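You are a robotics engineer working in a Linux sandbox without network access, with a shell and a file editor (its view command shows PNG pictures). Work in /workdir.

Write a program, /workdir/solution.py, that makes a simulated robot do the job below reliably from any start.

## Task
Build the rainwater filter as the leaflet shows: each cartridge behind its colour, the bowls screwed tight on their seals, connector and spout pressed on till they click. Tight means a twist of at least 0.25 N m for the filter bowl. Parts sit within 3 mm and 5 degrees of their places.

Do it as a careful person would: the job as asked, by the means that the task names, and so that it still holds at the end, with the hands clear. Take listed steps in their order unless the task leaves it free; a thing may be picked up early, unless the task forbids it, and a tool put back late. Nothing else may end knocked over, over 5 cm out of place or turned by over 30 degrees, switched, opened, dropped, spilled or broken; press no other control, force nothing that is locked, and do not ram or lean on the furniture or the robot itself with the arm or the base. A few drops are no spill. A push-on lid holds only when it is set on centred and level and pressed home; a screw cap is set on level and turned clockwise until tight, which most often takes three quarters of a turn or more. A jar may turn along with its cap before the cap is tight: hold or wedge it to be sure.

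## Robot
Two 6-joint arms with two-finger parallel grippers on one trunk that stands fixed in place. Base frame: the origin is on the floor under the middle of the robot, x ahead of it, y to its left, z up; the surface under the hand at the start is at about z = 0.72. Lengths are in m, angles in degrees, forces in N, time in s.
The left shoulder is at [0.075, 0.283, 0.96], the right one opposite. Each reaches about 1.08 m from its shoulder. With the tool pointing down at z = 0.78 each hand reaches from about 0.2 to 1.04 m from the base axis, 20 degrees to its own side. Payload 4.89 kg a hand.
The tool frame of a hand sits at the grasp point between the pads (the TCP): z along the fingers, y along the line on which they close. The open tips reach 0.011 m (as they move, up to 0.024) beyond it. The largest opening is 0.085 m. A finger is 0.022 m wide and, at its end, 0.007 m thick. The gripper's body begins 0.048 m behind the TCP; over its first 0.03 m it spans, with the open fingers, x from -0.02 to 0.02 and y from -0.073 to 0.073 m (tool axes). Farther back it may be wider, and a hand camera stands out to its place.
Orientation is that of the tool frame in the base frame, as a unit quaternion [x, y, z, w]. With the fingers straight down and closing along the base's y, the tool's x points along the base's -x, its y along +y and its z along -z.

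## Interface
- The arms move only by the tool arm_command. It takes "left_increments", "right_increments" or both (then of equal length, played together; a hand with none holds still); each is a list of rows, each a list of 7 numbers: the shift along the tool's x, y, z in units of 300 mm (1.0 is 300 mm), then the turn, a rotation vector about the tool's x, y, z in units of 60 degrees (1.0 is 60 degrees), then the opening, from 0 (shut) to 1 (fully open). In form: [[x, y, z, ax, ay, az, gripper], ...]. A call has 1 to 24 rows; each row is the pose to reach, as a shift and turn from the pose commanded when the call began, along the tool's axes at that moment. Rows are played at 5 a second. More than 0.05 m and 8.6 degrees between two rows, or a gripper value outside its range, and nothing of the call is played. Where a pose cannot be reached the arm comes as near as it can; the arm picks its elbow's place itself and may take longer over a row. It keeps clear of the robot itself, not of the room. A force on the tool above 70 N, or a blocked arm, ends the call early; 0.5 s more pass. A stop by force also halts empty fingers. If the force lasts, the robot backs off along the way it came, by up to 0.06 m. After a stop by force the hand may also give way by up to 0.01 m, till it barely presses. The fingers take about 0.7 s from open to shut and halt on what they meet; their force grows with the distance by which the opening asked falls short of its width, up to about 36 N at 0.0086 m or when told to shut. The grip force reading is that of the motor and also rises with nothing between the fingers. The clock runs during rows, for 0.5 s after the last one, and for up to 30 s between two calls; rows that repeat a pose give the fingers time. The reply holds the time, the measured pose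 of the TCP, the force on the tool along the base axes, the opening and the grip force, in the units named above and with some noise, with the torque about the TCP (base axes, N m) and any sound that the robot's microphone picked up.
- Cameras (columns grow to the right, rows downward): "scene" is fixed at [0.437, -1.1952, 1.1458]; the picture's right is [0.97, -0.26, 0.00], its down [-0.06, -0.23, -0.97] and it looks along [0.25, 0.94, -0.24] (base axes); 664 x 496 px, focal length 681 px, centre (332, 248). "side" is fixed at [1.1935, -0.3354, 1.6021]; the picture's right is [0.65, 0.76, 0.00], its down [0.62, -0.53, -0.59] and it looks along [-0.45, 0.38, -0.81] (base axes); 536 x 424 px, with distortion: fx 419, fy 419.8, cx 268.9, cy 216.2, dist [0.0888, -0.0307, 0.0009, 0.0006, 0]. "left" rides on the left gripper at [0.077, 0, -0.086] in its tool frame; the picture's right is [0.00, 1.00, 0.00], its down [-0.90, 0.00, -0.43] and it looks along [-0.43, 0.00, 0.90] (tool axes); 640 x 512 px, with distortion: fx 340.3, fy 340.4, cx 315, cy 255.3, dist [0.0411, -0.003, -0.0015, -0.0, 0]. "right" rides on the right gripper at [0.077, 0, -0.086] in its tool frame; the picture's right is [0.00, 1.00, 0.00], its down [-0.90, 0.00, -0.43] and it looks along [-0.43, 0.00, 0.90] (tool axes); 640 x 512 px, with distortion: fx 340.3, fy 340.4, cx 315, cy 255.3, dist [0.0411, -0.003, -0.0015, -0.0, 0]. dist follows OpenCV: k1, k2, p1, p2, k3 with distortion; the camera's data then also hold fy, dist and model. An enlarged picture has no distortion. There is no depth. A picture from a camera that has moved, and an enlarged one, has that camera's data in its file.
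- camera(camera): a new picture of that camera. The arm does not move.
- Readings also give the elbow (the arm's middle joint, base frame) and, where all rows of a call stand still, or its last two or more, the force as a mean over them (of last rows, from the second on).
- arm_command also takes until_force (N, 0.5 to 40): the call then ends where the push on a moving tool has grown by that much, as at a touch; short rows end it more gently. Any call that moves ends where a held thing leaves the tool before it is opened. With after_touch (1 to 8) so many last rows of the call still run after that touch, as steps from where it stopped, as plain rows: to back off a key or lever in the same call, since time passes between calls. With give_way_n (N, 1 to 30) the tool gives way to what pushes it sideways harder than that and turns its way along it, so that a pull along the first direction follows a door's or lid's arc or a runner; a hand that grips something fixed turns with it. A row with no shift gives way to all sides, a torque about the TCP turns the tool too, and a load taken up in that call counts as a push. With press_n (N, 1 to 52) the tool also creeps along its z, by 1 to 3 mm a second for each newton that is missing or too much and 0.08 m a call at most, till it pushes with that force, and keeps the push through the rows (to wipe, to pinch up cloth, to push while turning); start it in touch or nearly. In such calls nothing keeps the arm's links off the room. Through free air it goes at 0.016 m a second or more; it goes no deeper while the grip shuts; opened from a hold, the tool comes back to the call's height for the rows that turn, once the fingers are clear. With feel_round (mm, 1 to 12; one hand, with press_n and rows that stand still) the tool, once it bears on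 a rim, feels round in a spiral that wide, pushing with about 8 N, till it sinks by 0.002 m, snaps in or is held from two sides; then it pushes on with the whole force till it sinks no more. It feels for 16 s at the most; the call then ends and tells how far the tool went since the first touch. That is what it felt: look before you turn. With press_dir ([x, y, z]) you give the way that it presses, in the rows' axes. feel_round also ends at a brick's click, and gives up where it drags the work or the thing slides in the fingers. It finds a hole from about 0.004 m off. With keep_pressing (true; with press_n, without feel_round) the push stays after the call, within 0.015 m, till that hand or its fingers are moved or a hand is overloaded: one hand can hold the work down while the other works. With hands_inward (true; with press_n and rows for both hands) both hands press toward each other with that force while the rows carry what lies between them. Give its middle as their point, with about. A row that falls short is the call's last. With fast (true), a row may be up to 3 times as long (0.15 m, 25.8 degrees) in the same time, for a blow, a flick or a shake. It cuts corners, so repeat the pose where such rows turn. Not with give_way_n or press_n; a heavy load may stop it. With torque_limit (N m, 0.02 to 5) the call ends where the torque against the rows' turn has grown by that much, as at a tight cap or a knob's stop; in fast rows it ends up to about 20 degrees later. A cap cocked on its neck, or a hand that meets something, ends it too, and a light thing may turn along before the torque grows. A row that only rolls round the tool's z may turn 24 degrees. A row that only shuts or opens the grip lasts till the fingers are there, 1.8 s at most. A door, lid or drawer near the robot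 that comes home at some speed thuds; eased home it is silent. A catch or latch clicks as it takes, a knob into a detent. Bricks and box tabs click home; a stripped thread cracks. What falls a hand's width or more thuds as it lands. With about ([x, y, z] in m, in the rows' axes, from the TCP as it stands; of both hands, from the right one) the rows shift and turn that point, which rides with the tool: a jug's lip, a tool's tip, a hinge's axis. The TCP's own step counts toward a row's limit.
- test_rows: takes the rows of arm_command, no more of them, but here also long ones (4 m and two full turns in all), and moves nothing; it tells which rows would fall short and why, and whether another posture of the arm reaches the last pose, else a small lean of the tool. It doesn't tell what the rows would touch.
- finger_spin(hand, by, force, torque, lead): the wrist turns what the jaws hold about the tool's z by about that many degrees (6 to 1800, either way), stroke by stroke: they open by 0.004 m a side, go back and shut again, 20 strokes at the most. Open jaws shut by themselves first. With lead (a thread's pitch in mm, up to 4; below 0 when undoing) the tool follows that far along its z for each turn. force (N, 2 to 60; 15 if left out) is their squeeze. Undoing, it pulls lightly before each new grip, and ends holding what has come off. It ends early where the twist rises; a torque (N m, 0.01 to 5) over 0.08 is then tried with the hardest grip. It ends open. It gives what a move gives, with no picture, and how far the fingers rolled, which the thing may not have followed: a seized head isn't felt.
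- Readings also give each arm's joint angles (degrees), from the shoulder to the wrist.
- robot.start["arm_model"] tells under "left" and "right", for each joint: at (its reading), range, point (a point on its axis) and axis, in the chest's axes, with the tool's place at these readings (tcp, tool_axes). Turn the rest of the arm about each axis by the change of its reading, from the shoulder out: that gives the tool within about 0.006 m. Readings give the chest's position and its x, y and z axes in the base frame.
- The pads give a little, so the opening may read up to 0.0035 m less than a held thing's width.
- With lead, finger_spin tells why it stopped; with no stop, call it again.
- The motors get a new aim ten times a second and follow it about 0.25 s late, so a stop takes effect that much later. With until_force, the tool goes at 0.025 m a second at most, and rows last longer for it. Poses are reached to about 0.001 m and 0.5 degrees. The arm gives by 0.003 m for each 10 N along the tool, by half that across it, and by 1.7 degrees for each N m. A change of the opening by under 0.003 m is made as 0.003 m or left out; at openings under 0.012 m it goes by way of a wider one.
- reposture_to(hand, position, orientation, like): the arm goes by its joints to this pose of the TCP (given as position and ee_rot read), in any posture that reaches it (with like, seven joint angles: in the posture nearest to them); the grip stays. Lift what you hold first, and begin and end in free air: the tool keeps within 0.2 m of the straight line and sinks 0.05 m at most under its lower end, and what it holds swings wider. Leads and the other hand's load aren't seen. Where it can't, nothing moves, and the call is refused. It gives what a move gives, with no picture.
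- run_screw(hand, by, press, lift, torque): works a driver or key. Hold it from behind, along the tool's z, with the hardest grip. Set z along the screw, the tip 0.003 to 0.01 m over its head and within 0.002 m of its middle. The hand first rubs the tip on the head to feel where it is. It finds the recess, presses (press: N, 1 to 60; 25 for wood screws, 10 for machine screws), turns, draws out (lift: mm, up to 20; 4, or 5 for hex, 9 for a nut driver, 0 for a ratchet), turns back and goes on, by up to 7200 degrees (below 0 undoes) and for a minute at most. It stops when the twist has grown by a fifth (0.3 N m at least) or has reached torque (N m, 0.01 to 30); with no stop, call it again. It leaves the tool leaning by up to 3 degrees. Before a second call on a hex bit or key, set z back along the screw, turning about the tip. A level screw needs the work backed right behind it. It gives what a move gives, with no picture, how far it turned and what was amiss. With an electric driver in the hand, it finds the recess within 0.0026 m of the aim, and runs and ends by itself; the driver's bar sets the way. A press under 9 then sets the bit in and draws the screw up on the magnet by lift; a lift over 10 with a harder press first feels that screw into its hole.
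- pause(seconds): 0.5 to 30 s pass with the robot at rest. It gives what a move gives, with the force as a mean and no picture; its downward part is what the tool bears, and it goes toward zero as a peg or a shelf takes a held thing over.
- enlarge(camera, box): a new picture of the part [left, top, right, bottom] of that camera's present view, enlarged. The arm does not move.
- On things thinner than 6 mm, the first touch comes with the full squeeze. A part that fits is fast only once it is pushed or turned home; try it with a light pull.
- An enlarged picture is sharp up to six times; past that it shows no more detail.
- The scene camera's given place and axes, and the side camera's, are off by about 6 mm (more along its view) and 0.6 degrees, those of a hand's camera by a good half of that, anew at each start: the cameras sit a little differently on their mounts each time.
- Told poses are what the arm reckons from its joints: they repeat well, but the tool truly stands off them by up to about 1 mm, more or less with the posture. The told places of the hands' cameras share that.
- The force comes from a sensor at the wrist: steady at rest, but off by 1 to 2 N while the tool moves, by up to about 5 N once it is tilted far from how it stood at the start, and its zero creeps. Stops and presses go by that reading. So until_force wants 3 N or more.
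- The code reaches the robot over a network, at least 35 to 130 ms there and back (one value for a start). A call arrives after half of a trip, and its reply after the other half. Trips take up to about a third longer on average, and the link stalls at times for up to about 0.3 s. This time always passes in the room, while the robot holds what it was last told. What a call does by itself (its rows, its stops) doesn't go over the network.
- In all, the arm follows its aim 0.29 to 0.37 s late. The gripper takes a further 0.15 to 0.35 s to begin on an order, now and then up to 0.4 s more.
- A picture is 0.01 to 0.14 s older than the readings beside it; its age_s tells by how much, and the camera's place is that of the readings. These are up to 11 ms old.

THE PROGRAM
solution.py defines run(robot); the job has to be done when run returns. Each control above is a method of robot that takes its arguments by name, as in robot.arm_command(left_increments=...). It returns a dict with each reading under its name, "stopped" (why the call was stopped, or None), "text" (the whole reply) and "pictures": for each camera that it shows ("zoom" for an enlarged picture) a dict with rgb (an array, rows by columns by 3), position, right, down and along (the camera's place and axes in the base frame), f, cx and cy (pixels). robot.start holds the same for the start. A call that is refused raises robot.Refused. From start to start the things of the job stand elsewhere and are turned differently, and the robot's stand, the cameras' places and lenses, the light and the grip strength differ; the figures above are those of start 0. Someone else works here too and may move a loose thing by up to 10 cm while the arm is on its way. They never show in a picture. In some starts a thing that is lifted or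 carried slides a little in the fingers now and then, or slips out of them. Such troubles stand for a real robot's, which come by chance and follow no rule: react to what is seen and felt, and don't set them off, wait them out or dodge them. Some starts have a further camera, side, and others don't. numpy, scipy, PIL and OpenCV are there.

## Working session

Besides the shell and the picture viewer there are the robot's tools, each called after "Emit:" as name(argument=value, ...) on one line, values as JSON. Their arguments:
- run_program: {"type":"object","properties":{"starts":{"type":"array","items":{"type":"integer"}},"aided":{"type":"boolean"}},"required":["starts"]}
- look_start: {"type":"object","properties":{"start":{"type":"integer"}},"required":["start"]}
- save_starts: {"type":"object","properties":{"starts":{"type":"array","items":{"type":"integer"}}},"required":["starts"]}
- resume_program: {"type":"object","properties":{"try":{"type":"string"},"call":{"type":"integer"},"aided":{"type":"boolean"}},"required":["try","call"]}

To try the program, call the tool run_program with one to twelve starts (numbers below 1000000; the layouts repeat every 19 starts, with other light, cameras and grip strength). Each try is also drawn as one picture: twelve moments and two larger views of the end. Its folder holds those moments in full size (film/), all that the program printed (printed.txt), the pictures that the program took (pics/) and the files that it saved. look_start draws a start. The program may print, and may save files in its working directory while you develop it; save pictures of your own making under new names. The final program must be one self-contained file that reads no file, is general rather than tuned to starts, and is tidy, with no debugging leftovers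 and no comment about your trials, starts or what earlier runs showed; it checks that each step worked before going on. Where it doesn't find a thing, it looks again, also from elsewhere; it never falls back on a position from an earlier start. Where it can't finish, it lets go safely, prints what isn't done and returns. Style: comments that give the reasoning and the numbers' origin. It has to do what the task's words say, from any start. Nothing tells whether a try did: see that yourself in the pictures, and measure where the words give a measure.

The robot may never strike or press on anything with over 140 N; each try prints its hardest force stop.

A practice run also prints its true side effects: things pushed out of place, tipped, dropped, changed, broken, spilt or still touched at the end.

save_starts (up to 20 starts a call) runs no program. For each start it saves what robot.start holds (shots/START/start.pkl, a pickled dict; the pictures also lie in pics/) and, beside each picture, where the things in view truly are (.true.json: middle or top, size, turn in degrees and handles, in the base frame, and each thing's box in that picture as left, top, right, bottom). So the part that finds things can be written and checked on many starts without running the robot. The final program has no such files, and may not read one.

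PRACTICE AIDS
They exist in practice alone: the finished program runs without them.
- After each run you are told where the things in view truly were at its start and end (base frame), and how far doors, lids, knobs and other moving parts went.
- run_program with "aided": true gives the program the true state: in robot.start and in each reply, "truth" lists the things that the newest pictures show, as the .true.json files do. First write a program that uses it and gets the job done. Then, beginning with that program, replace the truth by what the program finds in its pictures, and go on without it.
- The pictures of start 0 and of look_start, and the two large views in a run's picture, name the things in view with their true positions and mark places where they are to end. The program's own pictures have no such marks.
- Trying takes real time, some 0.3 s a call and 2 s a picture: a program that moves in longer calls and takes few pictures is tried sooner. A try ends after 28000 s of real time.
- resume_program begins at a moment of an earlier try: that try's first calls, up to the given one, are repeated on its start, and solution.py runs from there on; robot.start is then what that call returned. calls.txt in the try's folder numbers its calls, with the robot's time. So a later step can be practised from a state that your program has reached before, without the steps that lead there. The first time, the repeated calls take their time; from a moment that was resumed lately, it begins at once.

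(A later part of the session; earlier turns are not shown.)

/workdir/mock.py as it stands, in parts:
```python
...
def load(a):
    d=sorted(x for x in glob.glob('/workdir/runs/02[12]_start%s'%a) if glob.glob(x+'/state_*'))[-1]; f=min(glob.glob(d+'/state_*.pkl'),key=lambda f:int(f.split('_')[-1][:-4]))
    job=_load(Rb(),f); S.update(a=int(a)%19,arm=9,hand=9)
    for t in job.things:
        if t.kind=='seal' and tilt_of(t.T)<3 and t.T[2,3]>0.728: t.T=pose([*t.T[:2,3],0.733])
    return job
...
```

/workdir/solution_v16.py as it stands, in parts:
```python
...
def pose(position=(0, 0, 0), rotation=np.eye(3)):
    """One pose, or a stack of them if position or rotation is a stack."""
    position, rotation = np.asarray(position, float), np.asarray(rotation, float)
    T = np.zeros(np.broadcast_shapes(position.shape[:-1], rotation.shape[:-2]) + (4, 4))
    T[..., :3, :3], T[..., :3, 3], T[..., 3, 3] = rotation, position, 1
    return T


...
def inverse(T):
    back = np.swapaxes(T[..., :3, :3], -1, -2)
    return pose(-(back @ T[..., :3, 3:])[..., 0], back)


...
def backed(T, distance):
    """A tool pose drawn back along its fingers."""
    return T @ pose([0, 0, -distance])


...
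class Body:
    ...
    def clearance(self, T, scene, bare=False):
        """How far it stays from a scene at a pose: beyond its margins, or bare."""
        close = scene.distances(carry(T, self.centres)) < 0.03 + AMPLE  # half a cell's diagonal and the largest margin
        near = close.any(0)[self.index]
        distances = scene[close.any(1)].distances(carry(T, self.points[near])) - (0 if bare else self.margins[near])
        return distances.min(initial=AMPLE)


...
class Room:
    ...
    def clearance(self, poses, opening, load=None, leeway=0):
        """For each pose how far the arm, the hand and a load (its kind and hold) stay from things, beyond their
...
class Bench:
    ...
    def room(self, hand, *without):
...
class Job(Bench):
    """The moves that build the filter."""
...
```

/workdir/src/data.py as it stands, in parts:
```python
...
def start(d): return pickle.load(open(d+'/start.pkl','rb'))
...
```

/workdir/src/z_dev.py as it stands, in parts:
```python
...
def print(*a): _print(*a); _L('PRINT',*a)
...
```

Emit:
run_program(starts=[308,399,401,402,403,406,411,416])

```text
start 308: the program ran to its end; ended at 854 s after 437 calls; force stops 0; side effects: none; picture: runs/033_start308/film.png
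truly, at the start (base frame, m): filter base middle [0.574, 0.392, 0.754], turned 151.0 degrees; bowl seal middle [0.692, 0.108, 0.735], turned -73.0 degrees; white cartridge middle [0.566, 0.719, 0.77], turned -21.0 degrees; bowl seal middle [0.773, 0.133, 0.735], turned -73.0 degrees; blue cartridge middle [0.386, 0.601, 0.77], turned -13.0 degrees; bowl seal middle [0.854, 0.158, 0.735], turned -73.0 degrees; black cartridge middle [0.587, 0.601, 0.77], turned -21.0 degrees; filter bowl middle [0.21, 0.59, 0.78], turned -26.0 degrees; filter bowl middle [0.333, 0.696, 0.78], turned -40.0 degrees; filter bowl middle [0.391, 0.765, 0.78], turned -46.0 degrees; hose connector middle [0.94, 0.258, 0.748], turned -55.0 degrees; swivel spout middle [0.958, 0.324, 0.728], turned -90.0 degrees; seal rest middle [0.773, 0.133, 0.726], turned 17.0 degrees
truly, at the end (base frame, m): filter base middle [0.573, 0.392, 0.754], turned 151.0 degrees; bowl seal middle [0.653, 0.349, 0.752], turned -55.0 degrees; white cartridge middle [0.651, 0.348, 0.818], turned -64.0 degrees; bowl seal middle [0.573, 0.392, 0.752], turned -42.0 degrees; blue cartridge middle [0.572, 0.392, 0.818], turned -41.0 degrees; bowl seal middle [0.494, 0.436, 0.752], turned -40.0 degrees; black cartridge middle [0.494, 0.435, 0.818], turned -34.0 degrees; filter bowl middle [0.494, 0.435, 0.815], turned -71.0 degrees; filter bowl middle [0.573, 0.392, 0.815], turned -91.0 degrees; filter bowl middle [0.652, 0.348, 0.815], turned -110.0 degrees; hose connector middle [0.71, 0.317, 0.783], turned -58.0 degrees; swivel spout middle [0.415, 0.479, 0.822], turned 152.0 degrees
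the filter is built

start 399: the program ran to its end; ended at 876 s after 447 calls; force stops 0; side effects: none; picture: runs/033_start399/film.png
truly, at the start (base frame, m): filter base middle [0.761, 0.008, 0.754], turned 163.0 degrees; bowl seal middle [0.62, -0.218, 0.735], turned -96.0 degrees; white cartridge middle [0.833, 0.277, 0.77], turned -96.0 degrees; bowl seal middle [0.705, -0.226, 0.735], turned -96.0 degrees; blue cartridge middle [0.659, 0.27, 0.77], turned -128.0 degrees; bowl seal middle [0.79, -0.234, 0.735], turned -96.0 degrees; black cartridge middle [0.737, 0.209, 0.77], turned -87.0 degrees; filter bowl middle [0.649, 0.353, 0.78], turned -85.0 degrees; filter bowl middle [0.74, 0.378, 0.78], turned -66.0 degrees; filter bowl middle [0.924, 0.372, 0.78], turned -109.0 degrees; hose connector middle [0.761, -0.405, 0.748], turned -59.0 degrees; swivel spout middle [0.914, -0.188, 0.735], turned 21.0 degrees; seal rest middle [0.705, -0.226, 0.726], turned -6.0 degrees
truly, at the end (base frame, m): filter base middle [0.759, 0.009, 0.754], turned 163.0 degrees; bowl seal middle [0.759, 0.009, 0.752], turned -75.0 degrees; white cartridge middle [0.845, -0.017, 0.818], turned -113.0 degrees; bowl seal middle [0.673, 0.035, 0.752], turned -78.0 degrees; blue cartridge middle [0.759, 0.009, 0.818], turned -114.0 degrees; bowl seal middle [0.845, -0.018, 0.752], turned -83.0 degrees; black cartridge middle [0.673, 0.036, 0.818], turned -103.0 degrees; filter bowl middle [0.845, -0.017, 0.815], turned -138.0 degrees; filter bowl middle [0.673, 0.035, 0.815], turned -89.0 degrees; filter bowl middle [0.759, 0.009, 0.815], turned -132.0 degrees; hose connector middle [0.908, -0.036, 0.783], turned 135.0 degrees; swivel spout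 middle [0.586, 0.062, 0.822], turned 163.0 degrees
the filter is built

start 401: the program ran to its end; ended at 836 s after 422 calls; force stops 0; side effects: none; picture: runs/033_start401/film.png
truly, at the start (base frame, m): filter base middle [0.579, 0.418, 0.754], turned 130.0 degrees; bowl seal middle [0.643, 0.138, 0.735], turned -46.0 degrees; white cartridge middle [0.53, 0.65, 0.77], turned -17.0 degrees; bowl seal middle [0.705, 0.197, 0.735], turned -46.0 degrees; blue cartridge middle [0.337, 0.547, 0.77], turned -31.0 degrees; bowl seal middle [0.766, 0.255, 0.735], turned -46.0 degrees; black cartridge middle [0.409, 0.625, 0.77], turned 35.0 degrees; filter bowl middle [0.258, 0.611, 0.78], turned -21.0 degrees; filter bowl middle [0.3, 0.699, 0.78], turned -39.0 degrees; filter bowl middle [0.434, 0.748, 0.78], turned -64.0 degrees; hose connector middle [0.899, 0.163, 0.748], turned 99.0 degrees; swivel spout middle [0.828, 0.357, 0.798], turned -27.0 degrees; seal rest middle [0.705, 0.197, 0.726], turned 44.0 degrees
truly, at the end (base frame, m): filter base middle [0.579, 0.417, 0.754], turned 130.0 degrees; bowl seal middle [0.578, 0.417, 0.752], turned -22.0 degrees; white cartridge middle [0.637, 0.349, 0.818], turned -51.0 degrees; bowl seal middle [0.521, 0.487, 0.752], turned -23.0 degrees; blue cartridge middle [0.578, 0.417, 0.818], turned -65.0 degrees; bowl seal middle [0.637, 0.349, 0.752], turned -34.0 degrees; black cartridge middle [0.52, 0.486, 0.818], turned 15.0 degrees; filter bowl middle [0.521, 0.486, 0.815], turned -77.0 degrees; filter bowl middle [0.579, 0.417, 0.815], turned -110.0 degrees; filter bowl middle [0.637, 0.349, 0.815], turned -119.0 degrees; hose connector middle [0.679, 0.298, 0.783],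 turned 81.0 degrees; swivel spout middle [0.462, 0.555, 0.822], turned 131.0 degrees
the filter is built

start 402: the program ran to its end; ended at 917 s after 440 calls; force stops 0; side effects: none; picture: runs/033_start402/film.png
truly, at the start (base frame, m): filter base middle [0.766, 0.06, 0.754], turned -14.0 degrees; bowl seal middle [0.622, -0.268, 0.735], turned -95.0 degrees; white cartridge middle [0.869, 0.208, 0.77], turned 22.0 degrees; bowl seal middle [0.707, -0.275, 0.735], turned -95.0 degrees; blue cartridge middle [0.7, 0.287, 0.77], turned -20.0 degrees; bowl seal middle [0.792, -0.281, 0.735], turned -95.0 degrees; black cartridge middle [0.767, 0.292, 0.77], turned -67.0 degrees; filter bowl middle [0.603, 0.341, 0.78], turned -123.0 degrees; filter bowl middle [0.732, 0.382, 0.78], turned -126.0 degrees; filter bowl middle [0.942, 0.357, 0.78], turned -84.0 degrees; hose connector middle [0.806, -0.455, 0.748], turned -127.0 degrees; swivel spout middle [0.915, -0.271, 0.735], turned -178.0 degrees; seal rest middle [0.707, -0.275, 0.726], turned -5.0 degrees
truly, at the end (base frame, m): filter base middle [0.766, 0.06, 0.754], turned -14.0 degrees; bowl seal middle [0.853, 0.039, 0.752], turned -125.0 degrees; white cartridge middle [0.678, 0.081, 0.818], turned 9.0 degrees; bowl seal middle [0.678, 0.082, 0.752], turned -64.0 degrees; blue cartridge middle [0.765, 0.06, 0.818], turned -32.0 degrees; bowl seal middle [0.766, 0.06, 0.752], turned -63.0 degrees; black cartridge middle [0.853, 0.038, 0.818], turned -80.0 degrees; filter bowl middle [0.766, 0.06, 0.815], turned -143.0 degrees; filter bowl middle [0.679, 0.081, 0.815], turned -146.0 degrees; filter bowl middle [0.853, 0.039, 0.815], turned -103.0 degrees;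 hose connector middle [0.614, 0.097, 0.783], turned -95.0 degrees; swivel spout middle [0.942, 0.017, 0.822], turned -13.0 degrees
the filter is built

start 403: the program ran to its end; ended at 930 s after 461 calls; force stops 0; side effects: none; picture: runs/033_start403/film.png
truly, at the start (base frame, m): filter base middle [0.574, 0.392, 0.754], turned 151.0 degrees; bowl seal middle [0.692, 0.108, 0.735], turned -73.0 degrees; white cartridge middle [0.566, 0.719, 0.77], turned -21.0 degrees; bowl seal middle [0.773, 0.133, 0.735], turned -73.0 degrees; blue cartridge middle [0.386, 0.601, 0.77], turned -13.0 degrees; bowl seal middle [0.854, 0.158, 0.735], turned -73.0 degrees; black cartridge middle [0.587, 0.601, 0.77], turned -21.0 degrees; filter bowl middle [0.21, 0.59, 0.78], turned -26.0 degrees; filter bowl middle [0.333, 0.696, 0.78], turned -40.0 degrees; filter bowl middle [0.391, 0.765, 0.78], turned -46.0 degrees; hose connector middle [0.94, 0.258, 0.748], turned -55.0 degrees; swivel spout middle [0.958, 0.324, 0.728], turned -90.0 degrees; seal rest middle [0.773, 0.133, 0.726], turned 17.0 degrees
truly, at the end (base frame, m): filter base middle [0.573, 0.391, 0.754], turned 151.0 degrees; bowl seal middle [0.652, 0.348, 0.752], turned -57.0 degrees; white cartridge middle [0.652, 0.348, 0.818], turned -65.0 degrees; bowl seal middle [0.573, 0.392, 0.752], turned -40.0 degrees; blue cartridge middle [0.573, 0.391, 0.818], turned -36.0 degrees; bowl seal middle [0.495, 0.435, 0.752], turned -41.0 degrees; black cartridge middle [0.494, 0.435, 0.818], turned -34.0 degrees; filter bowl middle [0.494, 0.435, 0.815], turned -72.0 degrees; filter bowl middle [0.652, 0.348, 0.815], turned -105.0 degrees; filter bowl middle [0.573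, 0.391, 0.815], turned -94.0 degrees; hose connector middle [0.71, 0.316, 0.783], turned -54.0 degrees; swivel spout middle [0.415, 0.478, 0.822], turned 152.0 degrees
bowl: it slipped out of the fingers
the filter is built

start 406: the program ran to its end; ended at 965 s after 448 calls; force stops 0; side effects: none; picture: runs/033_start406/film.png
truly, at the start (base frame, m): filter base middle [0.797, -0.128, 0.754], turned -5.0 degrees; bowl seal middle [0.663, -0.358, 0.735], turned -97.0 degrees; white cartridge middle [0.868, 0.131, 0.77], turned -80.0 degrees; bowl seal middle [0.748, -0.368, 0.735], turned -97.0 degrees; blue cartridge middle [0.817, 0.057, 0.77], turned -128.0 degrees; bowl seal middle [0.832, -0.378, 0.735], turned -97.0 degrees; black cartridge middle [0.748, 0.197, 0.77], turned -85.0 degrees; filter bowl middle [0.668, 0.254, 0.78], turned 158.0 degrees; filter bowl middle [0.776, 0.327, 0.78], turned -109.0 degrees; filter bowl middle [0.904, 0.334, 0.78], turned -1.0 degrees; hose connector middle [0.826, -0.476, 0.748], turned 170.0 degrees; swivel spout middle [0.901, -0.299, 0.728], turned 2.0 degrees; seal rest middle [0.748, -0.368, 0.726], turned -7.0 degrees; spout stand middle [0.922, -0.267, 0.735], turned -97.0 degrees
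truly, at the end (base frame, m): filter base middle [0.796, -0.126, 0.754], turned -5.0 degrees; bowl seal middle [0.885, -0.134, 0.752], turned -88.0 degrees; white cartridge middle [0.706, -0.119, 0.818], turned -99.0 degrees; bowl seal middle [0.796, -0.126, 0.752], turned -70.0 degrees; blue cartridge middle [0.796, -0.127, 0.818], turned -147.0 degrees; bowl seal middle [0.706, -0.119, 0.752], turned -70.0 degrees; black cartridge middle [0.885, -0.134, 0.818], turned -104.0 degrees; filter bowl middle [0.885, -0.134, 0.815], turned 117.0 degrees; filter bowl middle [0.706, -0.119, 0.815], turned -149.0 degrees; filter bowl middle [0.796, -0.126, 0.815], turned -57.0 degrees; hose connector middle [0.64, -0.113, 0.783], turned -162.0 degrees; swivel spout middle [0.975, -0.142, 0.822], turned -5.0 degrees
the filter is built

start 411: the program ran to its end; ended at 974 s after 489 calls; force stops 0; side effects: none; picture: runs/033_start411/film.png
truly, at the start (base frame, m): filter base middle [0.551, 0.359, 0.754], turned -69.0 degrees; bowl seal middle [0.711, 0.105, 0.735], turned -31.0 degrees; white cartridge middle [0.516, 0.688, 0.77], turned -8.0 degrees; bowl seal middle [0.754, 0.178, 0.735], turned -31.0 degrees; blue cartridge middle [0.373, 0.501, 0.77], turned -156.0 degrees; bowl seal middle [0.796, 0.231, 0.741], turned 6.0 degrees; black cartridge middle [0.429, 0.627, 0.77], turned -48.0 degrees; filter bowl middle [0.217, 0.571, 0.78], turned -74.0 degrees; filter bowl middle [0.339, 0.66, 0.78], turned 5.0 degrees; filter bowl middle [0.446, 0.814, 0.78], turned -77.0 degrees; hose connector middle [0.91, 0.119, 0.748], turned -61.0 degrees; swivel spout middle [0.836, 0.257, 0.737], turned 164.0 degrees; seal rest middle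 [0.754, 0.178, 0.726], turned 59.0 degrees
truly, at the end (base frame, m): filter base middle [0.552, 0.357, 0.754], turned -69.0 degrees; bowl seal middle [0.518, 0.442, 0.752], turned 8.0 degrees; white cartridge middle [0.518, 0.441, 0.818], turned -30.0 degrees; bowl seal middle [0.584, 0.274, 0.752], turned -23.0 degrees; blue cartridge middle [0.551, 0.357, 0.818], turned 166.0 degrees; bowl seal middle [0.551, 0.357, 0.752], turned -48.0 degrees; black cartridge middle [0.584, 0.274, 0.818], turned -101.0 degrees; filter bowl middle [0.584, 0.274, 0.815], turned -148.0 degrees; filter bowl middle [0.552, 0.357, 0.815], turned -56.0 degrees; filter bowl middle [0.519, 0.441, 0.815], turned -121.0 degrees; hose connector middle [0.495, 0.503, 0.783], turned 36.0 degrees; swivel spout middle [0.617, 0.189, 0.822], turned -68.0 degrees
seal: it lies otherwise than was thought
seal: it lies otherwise than was thought
seal: no hand can bring it there
the filter is built

start 416: the program ran to its end; ended at 1007 s after 514 calls; force stops 0; side effects: none; picture: runs/033_start416/film.png
truly, at the start (base frame, m): filter base middle [0.794, -0.012, 0.754], turned 178.0 degrees; bowl seal middle [0.702, -0.332, 0.735], turned -82.0 degrees; white cartridge middle [0.807, 0.163, 0.77], turned -101.0 degrees; bowl seal middle [0.787, -0.32, 0.735], turned -82.0 degrees; blue cartridge middle [0.703, 0.164, 0.77], turned -90.0 degrees; bowl seal middle [0.871, -0.308, 0.735], turned -82.0 degrees; black cartridge middle [0.819, 0.087, 0.77], turned -84.0 degrees; filter bowl middle [0.672, 0.336, 0.78], turned -81.0 degrees; filter bowl middle [0.794, 0.267, 0.78], turned -56.0 degrees; filter bowl middle [0.991, 0.284, 0.78], turned 140.0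 degrees; hose connector middle [1.053, -0.385, 0.748], turned 75.0 degrees; swivel spout middle [0.93, -0.205, 0.735], turned -177.0 degrees; seal rest middle [0.787, -0.32, 0.726], turned 8.0 degrees; spout stand middle [0.928, -0.179, 0.735], turned -82.0 degrees
truly, at the end (base frame, m): filter base middle [0.792, -0.012, 0.754], turned 178.0 degrees; bowl seal middle [0.702, -0.008, 0.752], turned -53.0 degrees; white cartridge middle [0.882, -0.015, 0.818], turned -117.0 degrees; bowl seal middle [0.793, -0.011, 0.752], turned -53.0 degrees; blue cartridge middle [0.793, -0.012, 0.818], turned -106.0 degrees; bowl seal middle [0.882, -0.015, 0.752], turned -126.0 degrees; black cartridge middle [0.702, -0.009, 0.818], turned -85.0 degrees; filter bowl middle [0.792, -0.012, 0.815], turned -133.0 degrees; filter bowl middle [0.882, -0.014, 0.815], turned -78.0 degrees; filter bowl middle [0.702, -0.009, 0.815], turned 115.0 degrees; hose connector middle [0.948, -0.016, 0.783], turned 165.0 degrees; swivel spout middle [0.612, -0.006, 0.822], turned 178.0 degrees
spout: it slipped out of the fingers
the filter is built
```

```bash
cd /workdir && cat > /tmp/r4.py <<'E'
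import sys,pickle,json,numpy as np; sys.path.insert(0,'/workdir')
import solution_v16 as O, solution_v17 as N
st=pickle.load(open('shots/308/start.pkl','rb')); things=json.load(open('shots/308/pics/000_side.true.json'))['things']
j=json.load(open('runs/031_start308/pics/142_left.json'))
class Rb: start=st
for S in (O,N):
    job=S.Job(Rb()); hand=job.hands[0]; job.hand=hand
    laid=np.concatenate([np.array(t['centre'])+0.029*np.c_[np.cos(a:=np.arange(0,6.3,0.4)),np.sin(a),0*a] for t in things])
    job.laid_out=laid; job.ground=np.r_[laid,[[0.49,0.86,0.74],[0.52,0.87,0.74]]]
    T=S.pose(j['position'],np.array([j['right'],j['down'],j['along']]).T)@S.inverse(hand.mount)
    print(S.__name__,job.room(hand).clearance([S.backed(T,-d) for d in (0,0.055,0.1)],0.056).round(3))
from PIL import Image; import glob
fs=[f for f in sorted(glob.glob('runs/033_start411/pics/*.png')) if 42<=int(f.split('/')[-1][:3])]
fs=fs[2:8]; im=Image.new('RGB',(1200,640))
for i,f in enumerate(fs): im.paste(Image.open(f).convert('RGB').resize((400,320)),(400*(i%3),320*(i//3)))
im.save('/tmp/s411.png'); print([f.split('/')[-1] for f in fs])
E
python3 /tmp/r4.py
```

```text
solution_v16 [0.011 0.02  0.009]
solution_v17 [-0.038 -0.047 -0.035]
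['050_left.png', '052_left.png', '058_left.png', '060_left.png', '066_left.png', '069_left.png']
```

View /tmp/s411.png

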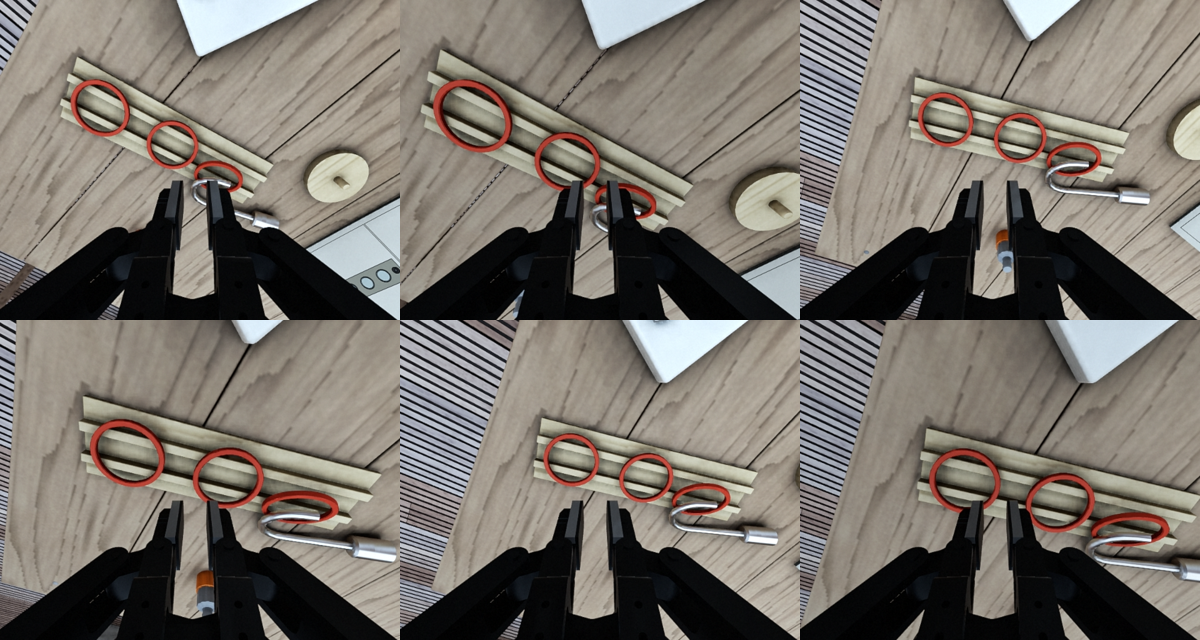

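Emit:
run_program(starts=[400,404,405,407,408,409,410,412,413,414,415,417])

```text
start 400: the program ran to its end; ended at 864 s after 428 calls; force stops 0; side effects: none; picture: runs/034_start400/film.png
truly, at the start (base frame, m): filter base middle [0.752, 0.02, 0.754], turned 9.0 degrees; bowl seal middle [0.637, -0.317, 0.735], turned -113.0 degrees; white cartridge middle [0.759, 0.186, 0.77], turned -104.0 degrees; bowl seal middle [0.715, -0.351, 0.735], turned -113.0 degrees; blue cartridge middle [0.654, 0.168, 0.77], turned 155.0 degrees; bowl seal middle [0.794, -0.384, 0.735], turned -113.0 degrees; black cartridge middle [0.823, 0.157, 0.77], turned -97.0 degrees; filter bowl middle [0.609, 0.39, 0.78], turned -154.0 degrees; filter bowl middle [0.777, 0.337, 0.78], turned -70.0 degrees; filter bowl middle [0.89, 0.345, 0.78], turned -60.0 degrees; hose connector middle [0.92, -0.454, 0.748], turned -124.0 degrees; swivel spout middle [0.808, -0.161, 0.798], turned -110.0 degrees; seal rest middle [0.715, -0.351, 0.726], turned -23.0 degrees; spout stand middle [0.817, -0.138, 0.735], turned -110.0 degrees
truly, at the end (base frame, m): filter base middle [0.751, 0.021, 0.754], turned 9.0 degrees; bowl seal middle [0.839, 0.035, 0.752], turned -103.0 degrees; white cartridge middle [0.662, 0.007, 0.818], turned -124.0 degrees; bowl seal middle [0.751, 0.021, 0.752], turned -87.0 degrees; blue cartridge middle [0.751, 0.02, 0.818], turned 151.0 degrees; bowl seal middle [0.662, 0.006, 0.752], turned -72.0 degrees; black cartridge middle [0.84, 0.035, 0.818], turned -101.0 degrees; filter bowl middle [0.662, 0.006, 0.815], turned 178.0 degrees; filter bowl middle [0.84, 0.035, 0.815], turned -96.0 degrees; filter bowl middle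 [0.751, 0.021, 0.815], turned -87.0 degrees; hose connector middle [0.597, -0.004, 0.783], turned -84.0 degrees; swivel spout middle [0.929, 0.049, 0.822], turned 9.0 degrees
the filter is built

start 404: the program ran to its end; ended at 813 s after 421 calls; force stops 0; side effects: none; picture: runs/034_start404/film.png
truly, at the start (base frame, m): filter base middle [0.695, 0.013, 0.754], turned 94.0 degrees; bowl seal middle [0.542, -0.261, 0.735], turned -83.0 degrees; white cartridge middle [0.783, 0.259, 0.77], turned 88.0 degrees; bowl seal middle [0.627, -0.25, 0.735], turned -83.0 degrees; blue cartridge middle [0.565, 0.186, 0.77], turned -54.0 degrees; bowl seal middle [0.711, -0.239, 0.735], turned -83.0 degrees; black cartridge middle [0.68, 0.278, 0.77], turned -68.0 degrees; filter bowl middle [0.585, 0.372, 0.78], turned -127.0 degrees; filter bowl middle [0.7, 0.371, 0.78], turned -119.0 degrees; filter bowl middle [0.859, 0.409, 0.78], turned -85.0 degrees; hose connector middle [0.779, -0.365, 0.748], turned 111.0 degrees; swivel spout middle [0.808, -0.149, 0.798], turned -93.0 degrees; seal rest middle [0.627, -0.25, 0.726], turned 7.0 degrees; spout stand middle [0.81, -0.124, 0.735], turned -93.0 degrees
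truly, at the end (base frame, m): filter base middle [0.694, 0.013, 0.754], turned 94.0 degrees; bowl seal middle [0.7, -0.078, 0.752], turned -65.0 degrees; white cartridge middle [0.699, -0.077, 0.818], turned 62.0 degrees; bowl seal middle [0.688, 0.102, 0.752], turned -45.0 degrees; blue cartridge middle [0.693, 0.012, 0.818], turned -71.0 degrees; bowl seal middle [0.693, 0.013, 0.752], turned -61.0 degrees; black cartridge middle [0.687, 0.102, 0.818], turned -93.0 degrees; filter bowl middle [0.694, 0.013, 0.815], turned -179.0 degrees; filter bowl middle [0.699, -0.077, 0.815], turned -167.0 degrees; filter bowl middle [0.688, 0.103, 0.815], turned -119.0 degrees; hose connector middle [0.704, -0.143, 0.783], turned 176.0 degrees; swivel spout middle [0.682, 0.193, 0.822], turned 93.0 degrees
the filter is built

start 405: the program ran to its end; ended at 869 s after 446 calls; force stops 0; side effects: none; picture: runs/034_start405/film.png
truly, at the start (base frame, m): filter base middle [0.688, -0.062, 0.754], turned -107.0 degrees; bowl seal middle [0.644, -0.318, 0.735], turned -92.0 degrees; white cartridge middle [0.939, 0.123, 0.77], turned -90.0 degrees; bowl seal middle [0.729, -0.321, 0.735], turned -92.0 degrees; blue cartridge middle [0.6, 0.199, 0.77], turned -94.0 degrees; bowl seal middle [0.814, -0.324, 0.735], turned -92.0 degrees; black cartridge middle [0.725, 0.169, 0.77], turned -82.0 degrees; filter bowl middle [0.651, 0.322, 0.78], turned -150.0 degrees; filter bowl middle [0.75, 0.309, 0.78], turned -115.0 degrees; filter bowl middle [0.876, 0.322, 0.78], turned -81.0 degrees; hose connector middle [0.986, -0.372, 0.748], turned -155.0 degrees; swivel spout middle [0.887, -0.225, 0.728], turned 36.0 degrees; seal rest middle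 [0.729, -0.321, 0.726], turned -2.0 degrees
truly, at the end (base frame, m): filter base middle [0.689, -0.062, 0.754], turned -107.0 degrees; bowl seal middle [0.663, -0.148, 0.752], turned -76.0 degrees; white cartridge middle [0.714, 0.024, 0.818], turned -91.0 degrees; bowl seal middle [0.689, -0.062, 0.752], turned -60.0 degrees; blue cartridge middle [0.689, -0.061, 0.818], turned -109.0 degrees; bowl seal middle [0.714, 0.025, 0.752], turned -60.0 degrees; black cartridge middle [0.662, -0.148, 0.818], turned -102.0 degrees; filter bowl middle [0.663, -0.148, 0.815], turned 144.0 degrees; filter bowl middle [0.715, 0.024, 0.815], turned -137.0 degrees; filter bowl middle [0.689, -0.062, 0.815], turned -121.0 degrees; hose connector middle [0.734, 0.088, 0.783], turned 143.0 degrees; swivel spout middle [0.636, -0.235, 0.822], turned -108.0 degrees
spout: it lies otherwise than was thought
the filter is built

start 407: the program ran to its end; ended at 928 s after 449 calls; force stops 0; side effects: none; picture: runs/034_start407/film.png
truly, at the start (base frame, m): filter base middle [0.754, 0.038, 0.754], turned 31.0 degrees; bowl seal middle [0.591, -0.35, 0.735], turned -90.0 degrees; white cartridge middle [0.868, 0.263, 0.77], turned -102.0 degrees; bowl seal middle [0.676, -0.351, 0.735], turned -90.0 degrees; blue cartridge middle [0.603, 0.254, 0.77], turned -80.0 degrees; bowl seal middle [0.761, -0.352, 0.735], turned -90.0 degrees; black cartridge middle [0.716, 0.235, 0.77], turned -131.0 degrees; filter bowl middle [0.603, 0.349, 0.78], turned -80.0 degrees; filter bowl middle [0.748, 0.316, 0.78], turned -72.0 degrees; filter bowl middle [0.85, 0.384, 0.78], turned -91.0 degrees; hose connector middle [0.922, -0.452, 0.748], turned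 177.0 degrees; swivel spout middle [0.891, -0.343, 0.728], turned 58.0 degrees; seal rest middle [0.676, -0.351, 0.726], turned 0.0 degrees
truly, at the end (base frame, m): filter base middle [0.753, 0.039, 0.754], turned 31.0 degrees; bowl seal middle [0.829, 0.085, 0.752], turned -120.0 degrees; white cartridge middle [0.676, -0.008, 0.818], turned -130.0 degrees; bowl seal middle [0.675, -0.008, 0.752], turned -53.0 degrees; blue cartridge middle [0.752, 0.039, 0.818], turned -90.0 degrees; bowl seal middle [0.753, 0.038, 0.752], turned -50.0 degrees; black cartridge middle [0.83, 0.086, 0.818], turned -158.0 degrees; filter bowl middle [0.753, 0.039, 0.815], turned -115.0 degrees; filter bowl middle [0.83, 0.085, 0.815], turned -93.0 degrees; filter bowl middle [0.676, -0.008, 0.815], turned -113.0 degrees; hose connector middle [0.62, -0.043, 0.783], turned -151.0 degrees; swivel spout middle [0.907, 0.132, 0.822], turned 31.0 degrees
the filter is built

start 408: the program ran to its end; ended at 810 s after 417 calls; force stops 0; side effects: none; picture: runs/034_start408/film.png
truly, at the start (base frame, m): filter base middle [0.699, -0.033, 0.754], turned -118.0 degrees; bowl seal middle [0.595, -0.284, 0.735], turned -98.0 degrees; white cartridge middle [0.877, 0.164, 0.77], turned -170.0 degrees; bowl seal middle [0.679, -0.296, 0.735], turned -98.0 degrees; blue cartridge middle [0.659, 0.202, 0.77], turned -59.0 degrees; bowl seal middle [0.763, -0.309, 0.735], turned -98.0 degrees; black cartridge middle [0.778, 0.271, 0.77], turned -66.0 degrees; filter bowl middle [0.633, 0.331, 0.78], turned -80.0 degrees; filter bowl middle [0.761, 0.346, 0.78], turned -83.0 degrees; filter bowl middle [0.891, 0.334, 0.78], turned -54.0 degrees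; hose connector middle [0.924, -0.338, 0.748], turned 58.0 degrees; swivel spout middle [0.9, -0.227, 0.798], turned -88.0 degrees; seal rest middle [0.679, -0.296, 0.726], turned -8.0 degrees
truly, at the end (base frame, m): filter base middle [0.699, -0.034, 0.754], turned -118.0 degrees; bowl seal middle [0.699, -0.035, 0.752], turned -82.0 degrees; white cartridge middle [0.741, 0.046, 0.818], turned 179.0 degrees; bowl seal middle [0.658, -0.114, 0.752], turned -80.0 degrees; blue cartridge middle [0.699, -0.034, 0.818], turned -86.0 degrees; bowl seal middle [0.742, 0.045, 0.752], turned -67.0 degrees; black cartridge middle [0.657, -0.114, 0.818], turned -62.0 degrees; filter bowl middle [0.699, -0.034, 0.815], turned -113.0 degrees; filter bowl middle [0.657, -0.114, 0.815], turned -100.0 degrees; filter bowl middle [0.741, 0.045, 0.815], turned -72.0 degrees; hose connector middle [0.772, 0.104, 0.783], turned 91.0 degrees; swivel spout middle [0.615, -0.194, 0.822], turned -118.0 degrees
the filter is built

start 409: the program ran to its end; ended at 836 s after 424 calls; force stops 0; side effects: none; picture: runs/034_start409/film.png
truly, at the start (base frame, m): filter base middle [0.749, 0.063, 0.754], turned 142.0 degrees; bowl seal middle [0.611, -0.26, 0.735], turned -90.0 degrees; white cartridge middle [0.816, 0.341, 0.77], turned -89.0 degrees; bowl seal middle [0.696, -0.26, 0.735], turned -90.0 degrees; blue cartridge middle [0.587, 0.276, 0.77], turned -27.0 degrees; bowl seal middle [0.781, -0.259, 0.735], turned -90.0 degrees; black cartridge middle [0.8, 0.281, 0.77], turned -168.0 degrees; filter bowl middle [0.648, 0.376, 0.78], turned 38.0 degrees; filter bowl middle [0.757, 0.428, 0.78], turned -72.0 degrees; filter bowl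 middle [0.955, 0.282, 0.78], turned -107.0 degrees; hose connector middle [0.756, -0.386, 0.748], turned -74.0 degrees; swivel spout middle [0.88, -0.222, 0.798], turned -102.0 degrees; seal rest middle [0.696, -0.26, 0.726], turned 0.0 degrees; spout stand middle [0.885, -0.198, 0.735], turned -102.0 degrees
truly, at the end (base frame, m): filter base middle [0.748, 0.064, 0.754], turned 142.0 degrees; bowl seal middle [0.749, 0.064, 0.752], turned -67.0 degrees; white cartridge middle [0.82, 0.008, 0.818], turned -141.0 degrees; bowl seal middle [0.677, 0.12, 0.752], turned -52.0 degrees; blue cartridge middle [0.748, 0.064, 0.818], turned -49.0 degrees; bowl seal middle [0.819, 0.009, 0.752], turned -67.0 degrees; black cartridge middle [0.677, 0.119, 0.818], turned -175.0 degrees; filter bowl middle [0.748, 0.064, 0.815], turned -6.0 degrees; filter bowl middle [0.677, 0.12, 0.815], turned -89.0 degrees; filter bowl middle [0.819, 0.008, 0.815], turned -136.0 degrees; hose connector middle [0.871, -0.033, 0.783], turned 23.0 degrees; swivel spout middle [0.606, 0.176, 0.822], turned 141.0 degrees
the filter is built

start 410: the program ran to its end; ended at 826 s after 442 calls; force stops 0; side effects: none; picture: runs/034_start410/film.png
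truly, at the start (base frame, m): filter base middle [0.76, 0.02, 0.754], turned -144.0 degrees; bowl seal middle [0.617, -0.353, 0.735], turned -60.0 degrees; white cartridge middle [0.862, 0.218, 0.77], turned -125.0 degrees; bowl seal middle [0.69, -0.311, 0.735], turned -60.0 degrees; blue cartridge middle [0.668, 0.242, 0.77], turned -111.0 degrees; bowl seal middle [0.764, -0.268, 0.735], turned -60.0 degrees; black cartridge middle [0.768, 0.223, 0.77], turned -60.0 degrees; filter bowl middle [0.668, 0.318, 0.78], turned -96.0 degrees; filter bowl middle [0.75, 0.299, 0.78], turned 82.0 degrees; filter bowl middle [0.911, 0.341, 0.78], turned 55.0 degrees; hose connector middle [0.942, -0.338, 0.748], turned -175.0 degrees; swivel spout middle [0.878, -0.221, 0.798], turned -96.0 degrees; seal rest middle [0.69, -0.311, 0.726], turned 30.0 degrees; spout stand middle [0.88, -0.196, 0.735], turned -96.0 degrees
truly, at the end (base frame, m): filter base middle [0.76, 0.02, 0.754], turned -144.0 degrees; bowl seal middle [0.687, -0.032, 0.752], turned -36.0 degrees; white cartridge middle [0.833, 0.072, 0.818], turned -134.0 degrees; bowl seal middle [0.761, 0.019, 0.752], turned -39.0 degrees; blue cartridge middle [0.76, 0.02, 0.818], turned -90.0 degrees; bowl seal middle [0.834, 0.072, 0.752], turned -83.0 degrees; black cartridge middle [0.687, -0.032, 0.818], turned -53.0 degrees; filter bowl middle [0.76, 0.02, 0.815], turned -128.0 degrees; filter bowl middle [0.834, 0.072, 0.815], turned 66.0 degrees; filter bowl middle [0.687, -0.033, 0.815], turned -8.0 degrees; hose connector middle [0.888, 0.111, 0.783], turned -123.0 degrees; swivel spout middle [0.614, -0.085, 0.822], turned -145.0 degrees
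the filter is built

start 412: the program ran to its end; ended at 910 s after 450 calls; force stops 0; side effects: none; picture: runs/034_start412/film.png
truly, at the start (base frame, m): filter base middle [0.761, 0.008, 0.754], turned 176.0 degrees; bowl seal middle [0.6, -0.271, 0.735], turned -81.0 degrees; white cartridge middle [0.844, 0.276, 0.77], turned -103.0 degrees; bowl seal middle [0.684, -0.258, 0.735], turned -81.0 degrees; blue cartridge middle [0.714, 0.196, 0.77], turned -90.0 degrees; bowl seal middle [0.768, -0.245, 0.735], turned -81.0 degrees; black cartridge middle [0.702, 0.121, 0.77], turned -62.0 degrees; filter bowl middle [0.621, 0.373, 0.78], turned -71.0 degrees; filter bowl middle [0.728, 0.385, 0.78], turned -78.0 degrees; filter bowl middle [0.965, 0.299, 0.78], turned -72.0 degrees; hose connector middle [0.853, -0.369, 0.748], turned -170.0 degrees; swivel spout middle [0.869, -0.214, 0.734], turned 11.0 degrees; seal rest middle [0.684, -0.258, 0.726], turned 9.0 degrees; spout stand middle [0.89, -0.2, 0.735], turned -90.0 degrees
truly, at the end (base frame, m): filter base middle [0.761, 0.01, 0.754], turned 176.0 degrees; bowl seal middle [0.851, 0.002, 0.752], turned -70.0 degrees; white cartridge middle [0.85, 0.003, 0.818], turned -122.0 degrees; bowl seal middle [0.76, 0.01, 0.752], turned -54.0 degrees; blue cartridge middle [0.761, 0.01, 0.818], turned -108.0 degrees; bowl seal middle [0.672, 0.017, 0.752], turned -54.0 degrees; black cartridge middle [0.671, 0.017, 0.818], turned -65.0 degrees; filter bowl middle [0.761, 0.01, 0.815], turned -112.0 degrees; filter bowl middle [0.671, 0.017, 0.815], turned -103.0 degrees; filter bowl middle [0.851, 0.003, 0.815], turned -99.0 degrees; hose connector middle [0.917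, -0.002, 0.783], turned -83.0 degrees; swivel spout middle [0.581, 0.024, 0.822], turned 176.0 degrees
spout: it lies otherwise than was thought
the filter is built

start 413: the program ran to its end; ended at 855 s after 436 calls; force stops 0; side effects: none; picture: runs/034_start413/film.png
truly, at the start (base frame, m): filter base middle [0.664, 0.031, 0.754], turned -100.0 degrees; bowl seal middle [0.557, -0.282, 0.735], turned -78.0 degrees; white cartridge middle [0.806, 0.324, 0.77], turned -59.0 degrees; bowl seal middle [0.64, -0.265, 0.735], turned -78.0 degrees; blue cartridge middle [0.53, 0.208, 0.77], turned -82.0 degrees; bowl seal middle [0.723, -0.247, 0.735], turned -78.0 degrees; black cartridge middle [0.812, 0.217, 0.77], turned -128.0 degrees; filter bowl middle [0.623, 0.353, 0.78], turned -92.0 degrees; filter bowl middle [0.709, 0.401, 0.78], turned -138.0 degrees; filter bowl middle [0.911, 0.394, 0.78], turned -100.0 degrees; hose connector middle [0.82, -0.42, 0.748], turned -93.0 degrees; swivel spout middle [0.897, -0.286, 0.728], turned 32.0 degrees; seal rest middle [0.64, -0.265, 0.726], turned 12.0 degrees; spout stand middle [0.84, -0.15, 0.735], turned -90.0 degrees
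truly, at the end (base frame, m): filter base middle [0.662, 0.03, 0.754], turned -101.0 degrees; bowl seal middle [0.679, 0.12, 0.752], turned -44.0 degrees; white cartridge middle [0.679, 0.119, 0.818], turned -68.0 degrees; bowl seal middle [0.663, 0.03, 0.752], turned -59.0 degrees; blue cartridge middle [0.662, 0.031, 0.818], turned -91.0 degrees; bowl seal middle [0.646, -0.059, 0.752], turned -57.0 degrees; black cartridge middle [0.646, -0.058, 0.818], turned -152.0 degrees; filter bowl middle [0.662, 0.03, 0.815], turned -139.0 degrees; filter bowl middle [0.646, -0.058, 0.815], turned -169.0 degrees; filter bowl middle [0.679, 0.119, 0.815], turned -131.0 degrees; hose connector middle [0.691, 0.184, 0.783], turned -27.0 degrees; swivel spout middle [0.629, -0.147, 0.822], turned -100.0 degrees
the filter is built

start 414: the program ran to its end; ended at 967 s after 455 calls; force stops 0; side effects: none; picture: runs/034_start414/film.png
truly, at the start (base frame, m): filter base middle [0.747, 0.118, 0.754], turned 0.0 degrees; bowl seal middle [0.61, -0.29, 0.735], turned -84.0 degrees; white cartridge middle [0.903, 0.267, 0.77], turned 160.0 degrees; bowl seal middle [0.695, -0.282, 0.735], turned -84.0 degrees; blue cartridge middle [0.626, 0.286, 0.77], turned -104.0 degrees; bowl seal middle [0.779, -0.273, 0.735], turned -84.0 degrees; black cartridge middle [0.731, 0.264, 0.77], turned -71.0 degrees; filter bowl middle [0.634, 0.371, 0.78], turned -92.0 degrees; filter bowl middle [0.751, 0.438, 0.78], turned -110.0 degrees; filter bowl middle [0.821, 0.34, 0.78], turned -86.0 degrees; hose connector middle [0.977, -0.298, 0.748], turned 152.0 degrees; swivel spout middle [0.786, -0.106, 0.735], turned 5.0 degrees; seal rest middle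 [0.695, -0.282, 0.726], turned 6.0 degrees; spout stand middle [0.77, -0.082, 0.735], turned -69.0 degrees
truly, at the end (base frame, m): filter base middle [0.747, 0.118, 0.754], turned 1.0 degrees; bowl seal middle [0.837, 0.119, 0.752], turned -48.0 degrees; white cartridge middle [0.656, 0.118, 0.818], turned 147.0 degrees; bowl seal middle [0.657, 0.118, 0.752], turned -53.0 degrees; blue cartridge middle [0.747, 0.119, 0.818], turned -147.0 degrees; bowl seal middle [0.747, 0.119, 0.752], turned -51.0 degrees; black cartridge middle [0.838, 0.119, 0.818], turned -85.0 degrees; filter bowl middle [0.747, 0.118, 0.815], turned -128.0 degrees; filter bowl middle [0.657, 0.118, 0.815], turned -129.0 degrees; filter bowl middle [0.837, 0.119, 0.815], turned -107.0 degrees; hose connector middle [0.591, 0.117, 0.783], turned -176.0 degrees; swivel spout middle [0.928, 0.12, 0.822], turned 0.0 degrees
spout: it lies otherwise than was thought
spout: it lies otherwise than was thought
the filter is built

start 415: the program ran to its end; ended at 991 s after 509 calls; force stops 0; side effects: none; picture: runs/034_start415/film.png
truly, at the start (base frame, m): filter base middle [0.678, -0.034, 0.754], turned -73.0 degrees; bowl seal middle [0.618, -0.323, 0.735], turned -94.0 degrees; white cartridge middle [0.846, 0.166, 0.77], turned -64.0 degrees; bowl seal middle [0.703, -0.329, 0.735], turned -94.0 degrees; blue cartridge middle [0.637, 0.191, 0.77], turned -83.0 degrees; bowl seal middle [0.788, -0.334, 0.735], turned -94.0 degrees; black cartridge middle [0.746, 0.256, 0.77], turned -156.0 degrees; filter bowl middle [0.642, 0.301, 0.78], turned -99.0 degrees; filter bowl middle [0.775, 0.34, 0.78], turned -90.0 degrees; filter bowl middle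 [0.869, 0.32, 0.78], turned -122.0 degrees; hose connector middle [0.905, -0.441, 0.748], turned -116.0 degrees; swivel spout middle [0.796, -0.16, 0.745], turned 78.0 degrees; seal rest middle [0.703, -0.329, 0.726], turned -4.0 degrees; spout stand middle [0.834, -0.138, 0.735], turned -86.0 degrees
truly, at the end (base frame, m): filter base middle [0.677, -0.033, 0.754], turned -73.0 degrees; bowl seal middle [0.704, -0.12, 0.752], turned -82.0 degrees; white cartridge middle [0.652, 0.052, 0.818], turned -76.0 degrees; bowl seal middle [0.652, 0.053, 0.752], turned -67.0 degrees; blue cartridge middle [0.677, -0.033, 0.818], turned -95.0 degrees; bowl seal middle [0.677, -0.034, 0.752], turned -80.0 degrees; black cartridge middle [0.703, -0.12, 0.818], turned 162.0 degrees; filter bowl middle [0.703, -0.12, 0.815], turned -133.0 degrees; filter bowl middle [0.652, 0.053, 0.815], turned -108.0 degrees; filter bowl middle [0.677, -0.033, 0.815], turned -158.0 degrees; hose connector middle [0.633, 0.116, 0.783], turned -23.0 degrees; swivel spout middle [0.73, -0.206, 0.822], turned -73.0 degrees
the filter is built

start 417: the program ran to its end; ended at 997 s after 511 calls; force stops 0; side effects: none; picture: runs/034_start417/film.png
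truly, at the start (base frame, m): filter base middle [0.78, 0.007, 0.754], turned -4.0 degrees; bowl seal middle [0.675, -0.336, 0.735], turned -70.0 degrees; white cartridge middle [0.811, 0.309, 0.77], turned 45.0 degrees; bowl seal middle [0.755, -0.307, 0.735], turned -70.0 degrees; blue cartridge middle [0.809, 0.198, 0.77], turned -36.0 degrees; bowl seal middle [0.835, -0.279, 0.735], turned -70.0 degrees; black cartridge middle [0.675, 0.15, 0.77], turned 41.0 degrees; filter bowl middle [0.726, 0.37, 0.78], turned -88.0 degrees; filter bowl middle [0.817, 0.431, 0.78], turned -68.0 degrees; filter bowl middle [0.981, 0.313, 0.78], turned -72.0 degrees; hose connector middle [0.922, -0.276, 0.748], turned -122.0 degrees; swivel spout middle [0.837, -0.143, 0.798], turned -120.0 degrees; seal rest middle [0.755, -0.307, 0.726], turned 20.0 degrees
truly, at the end (base frame, m): filter base middle [0.78, 0.007, 0.754], turned -4.0 degrees; bowl seal middle [0.781, 0.007, 0.752], turned -50.0 degrees; white cartridge middle [0.69, 0.012, 0.818], turned 27.0 degrees; bowl seal middle [0.691, 0.012, 0.752], turned -58.0 degrees; blue cartridge middle [0.78, 0.007, 0.818], turned -44.0 degrees; bowl seal middle [0.869, 0.001, 0.752], turned -93.0 degrees; black cartridge middle [0.87, 0.001, 0.818], turned 39.0 degrees; filter bowl middle [0.78, 0.007, 0.815], turned -120.0 degrees; filter bowl middle [0.69, 0.012, 0.815], turned -93.0 degrees; filter bowl middle [0.87, 0.001, 0.815], turned -97.0 degrees; hose connector middle [0.624, 0.017, 0.783], turned -95.0 degrees; swivel spout middle [0.96, -0.004, 0.822], turned -3.0 degrees
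blue cartridge: it slipped out of the fingers
bowl: it slipped out of the fingers
the filter is built
```

View /workdir/runs/034_start417/film.png

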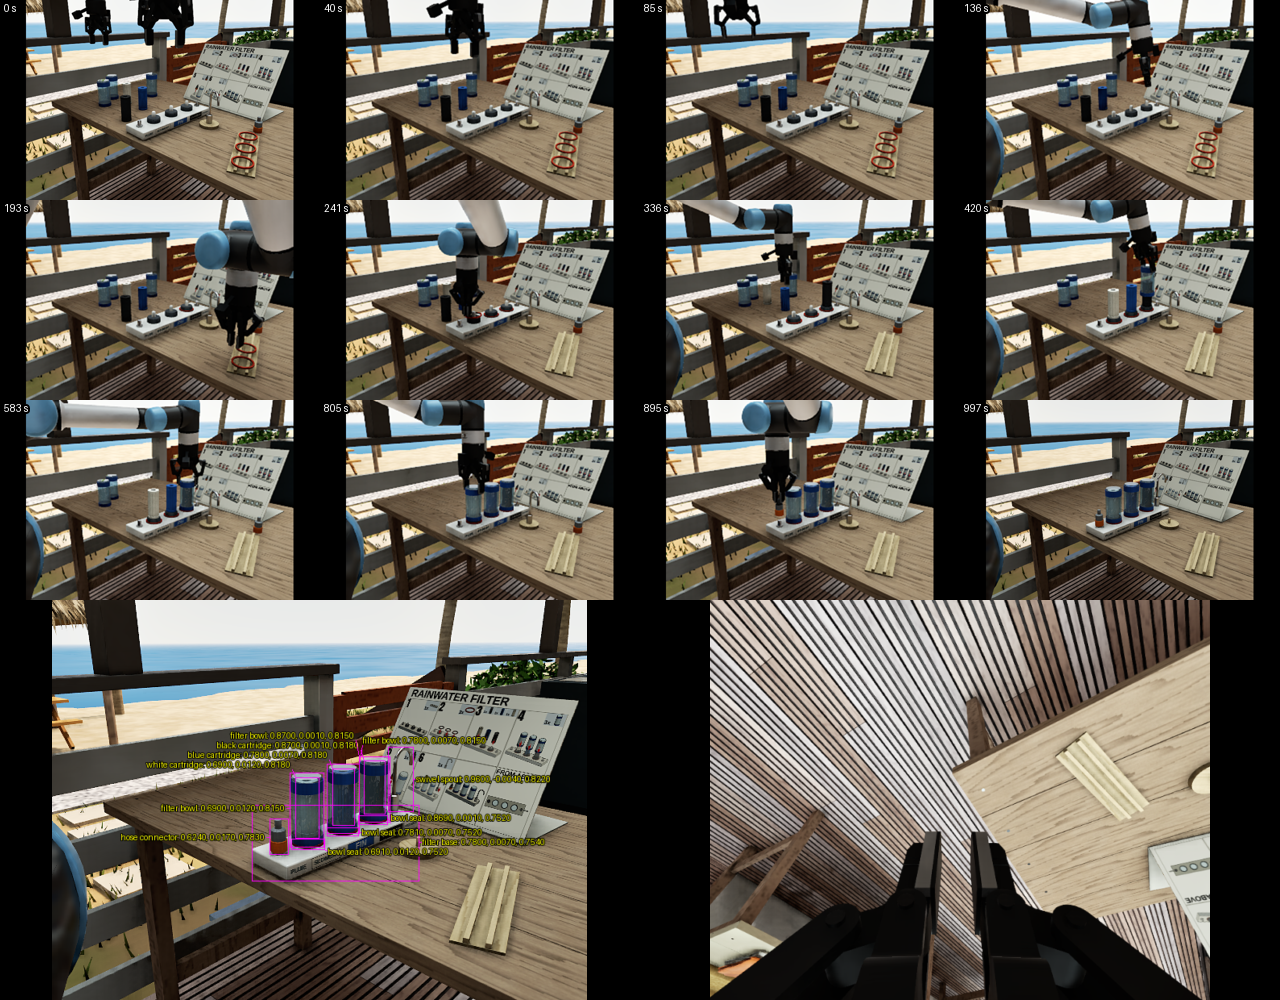

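```bash
cd /workdir && md5sum solution.py runs/034_start417/solution.py runs/033_start308/solution.py && grep -c -E "open\(|pickle|truth|DEV_MODE" solution.py; for d in runs/033_* runs/034_*; do grep -v "filter is built" $d/printed.txt | sed "s|^|${d#*start} |"; done; grep -l "filter is built" runs/03[34]_*/printed.txt | wc -l
```

```text
528f61ee9939759a3442ec03490f9938  solution.py
528f61ee9939759a3442ec03490f9938  runs/034_start417/solution.py
528f61ee9939759a3442ec03490f9938  runs/033_start308/solution.py
0
403 bowl: it slipped out of the fingers
411 seal: it lies otherwise than was thought
411 seal: it lies otherwise than was thought
411 seal: no hand can bring it there
416 spout: it slipped out of the fingers
405 spout: it lies otherwise than was thought
412 spout: it lies otherwise than was thought
414 spout: it lies otherwise than was thought
414 spout: it lies otherwise than was thought
417 blue cartridge: it slipped out of the fingers
417 bowl: it slipped out of the fingers
20
```

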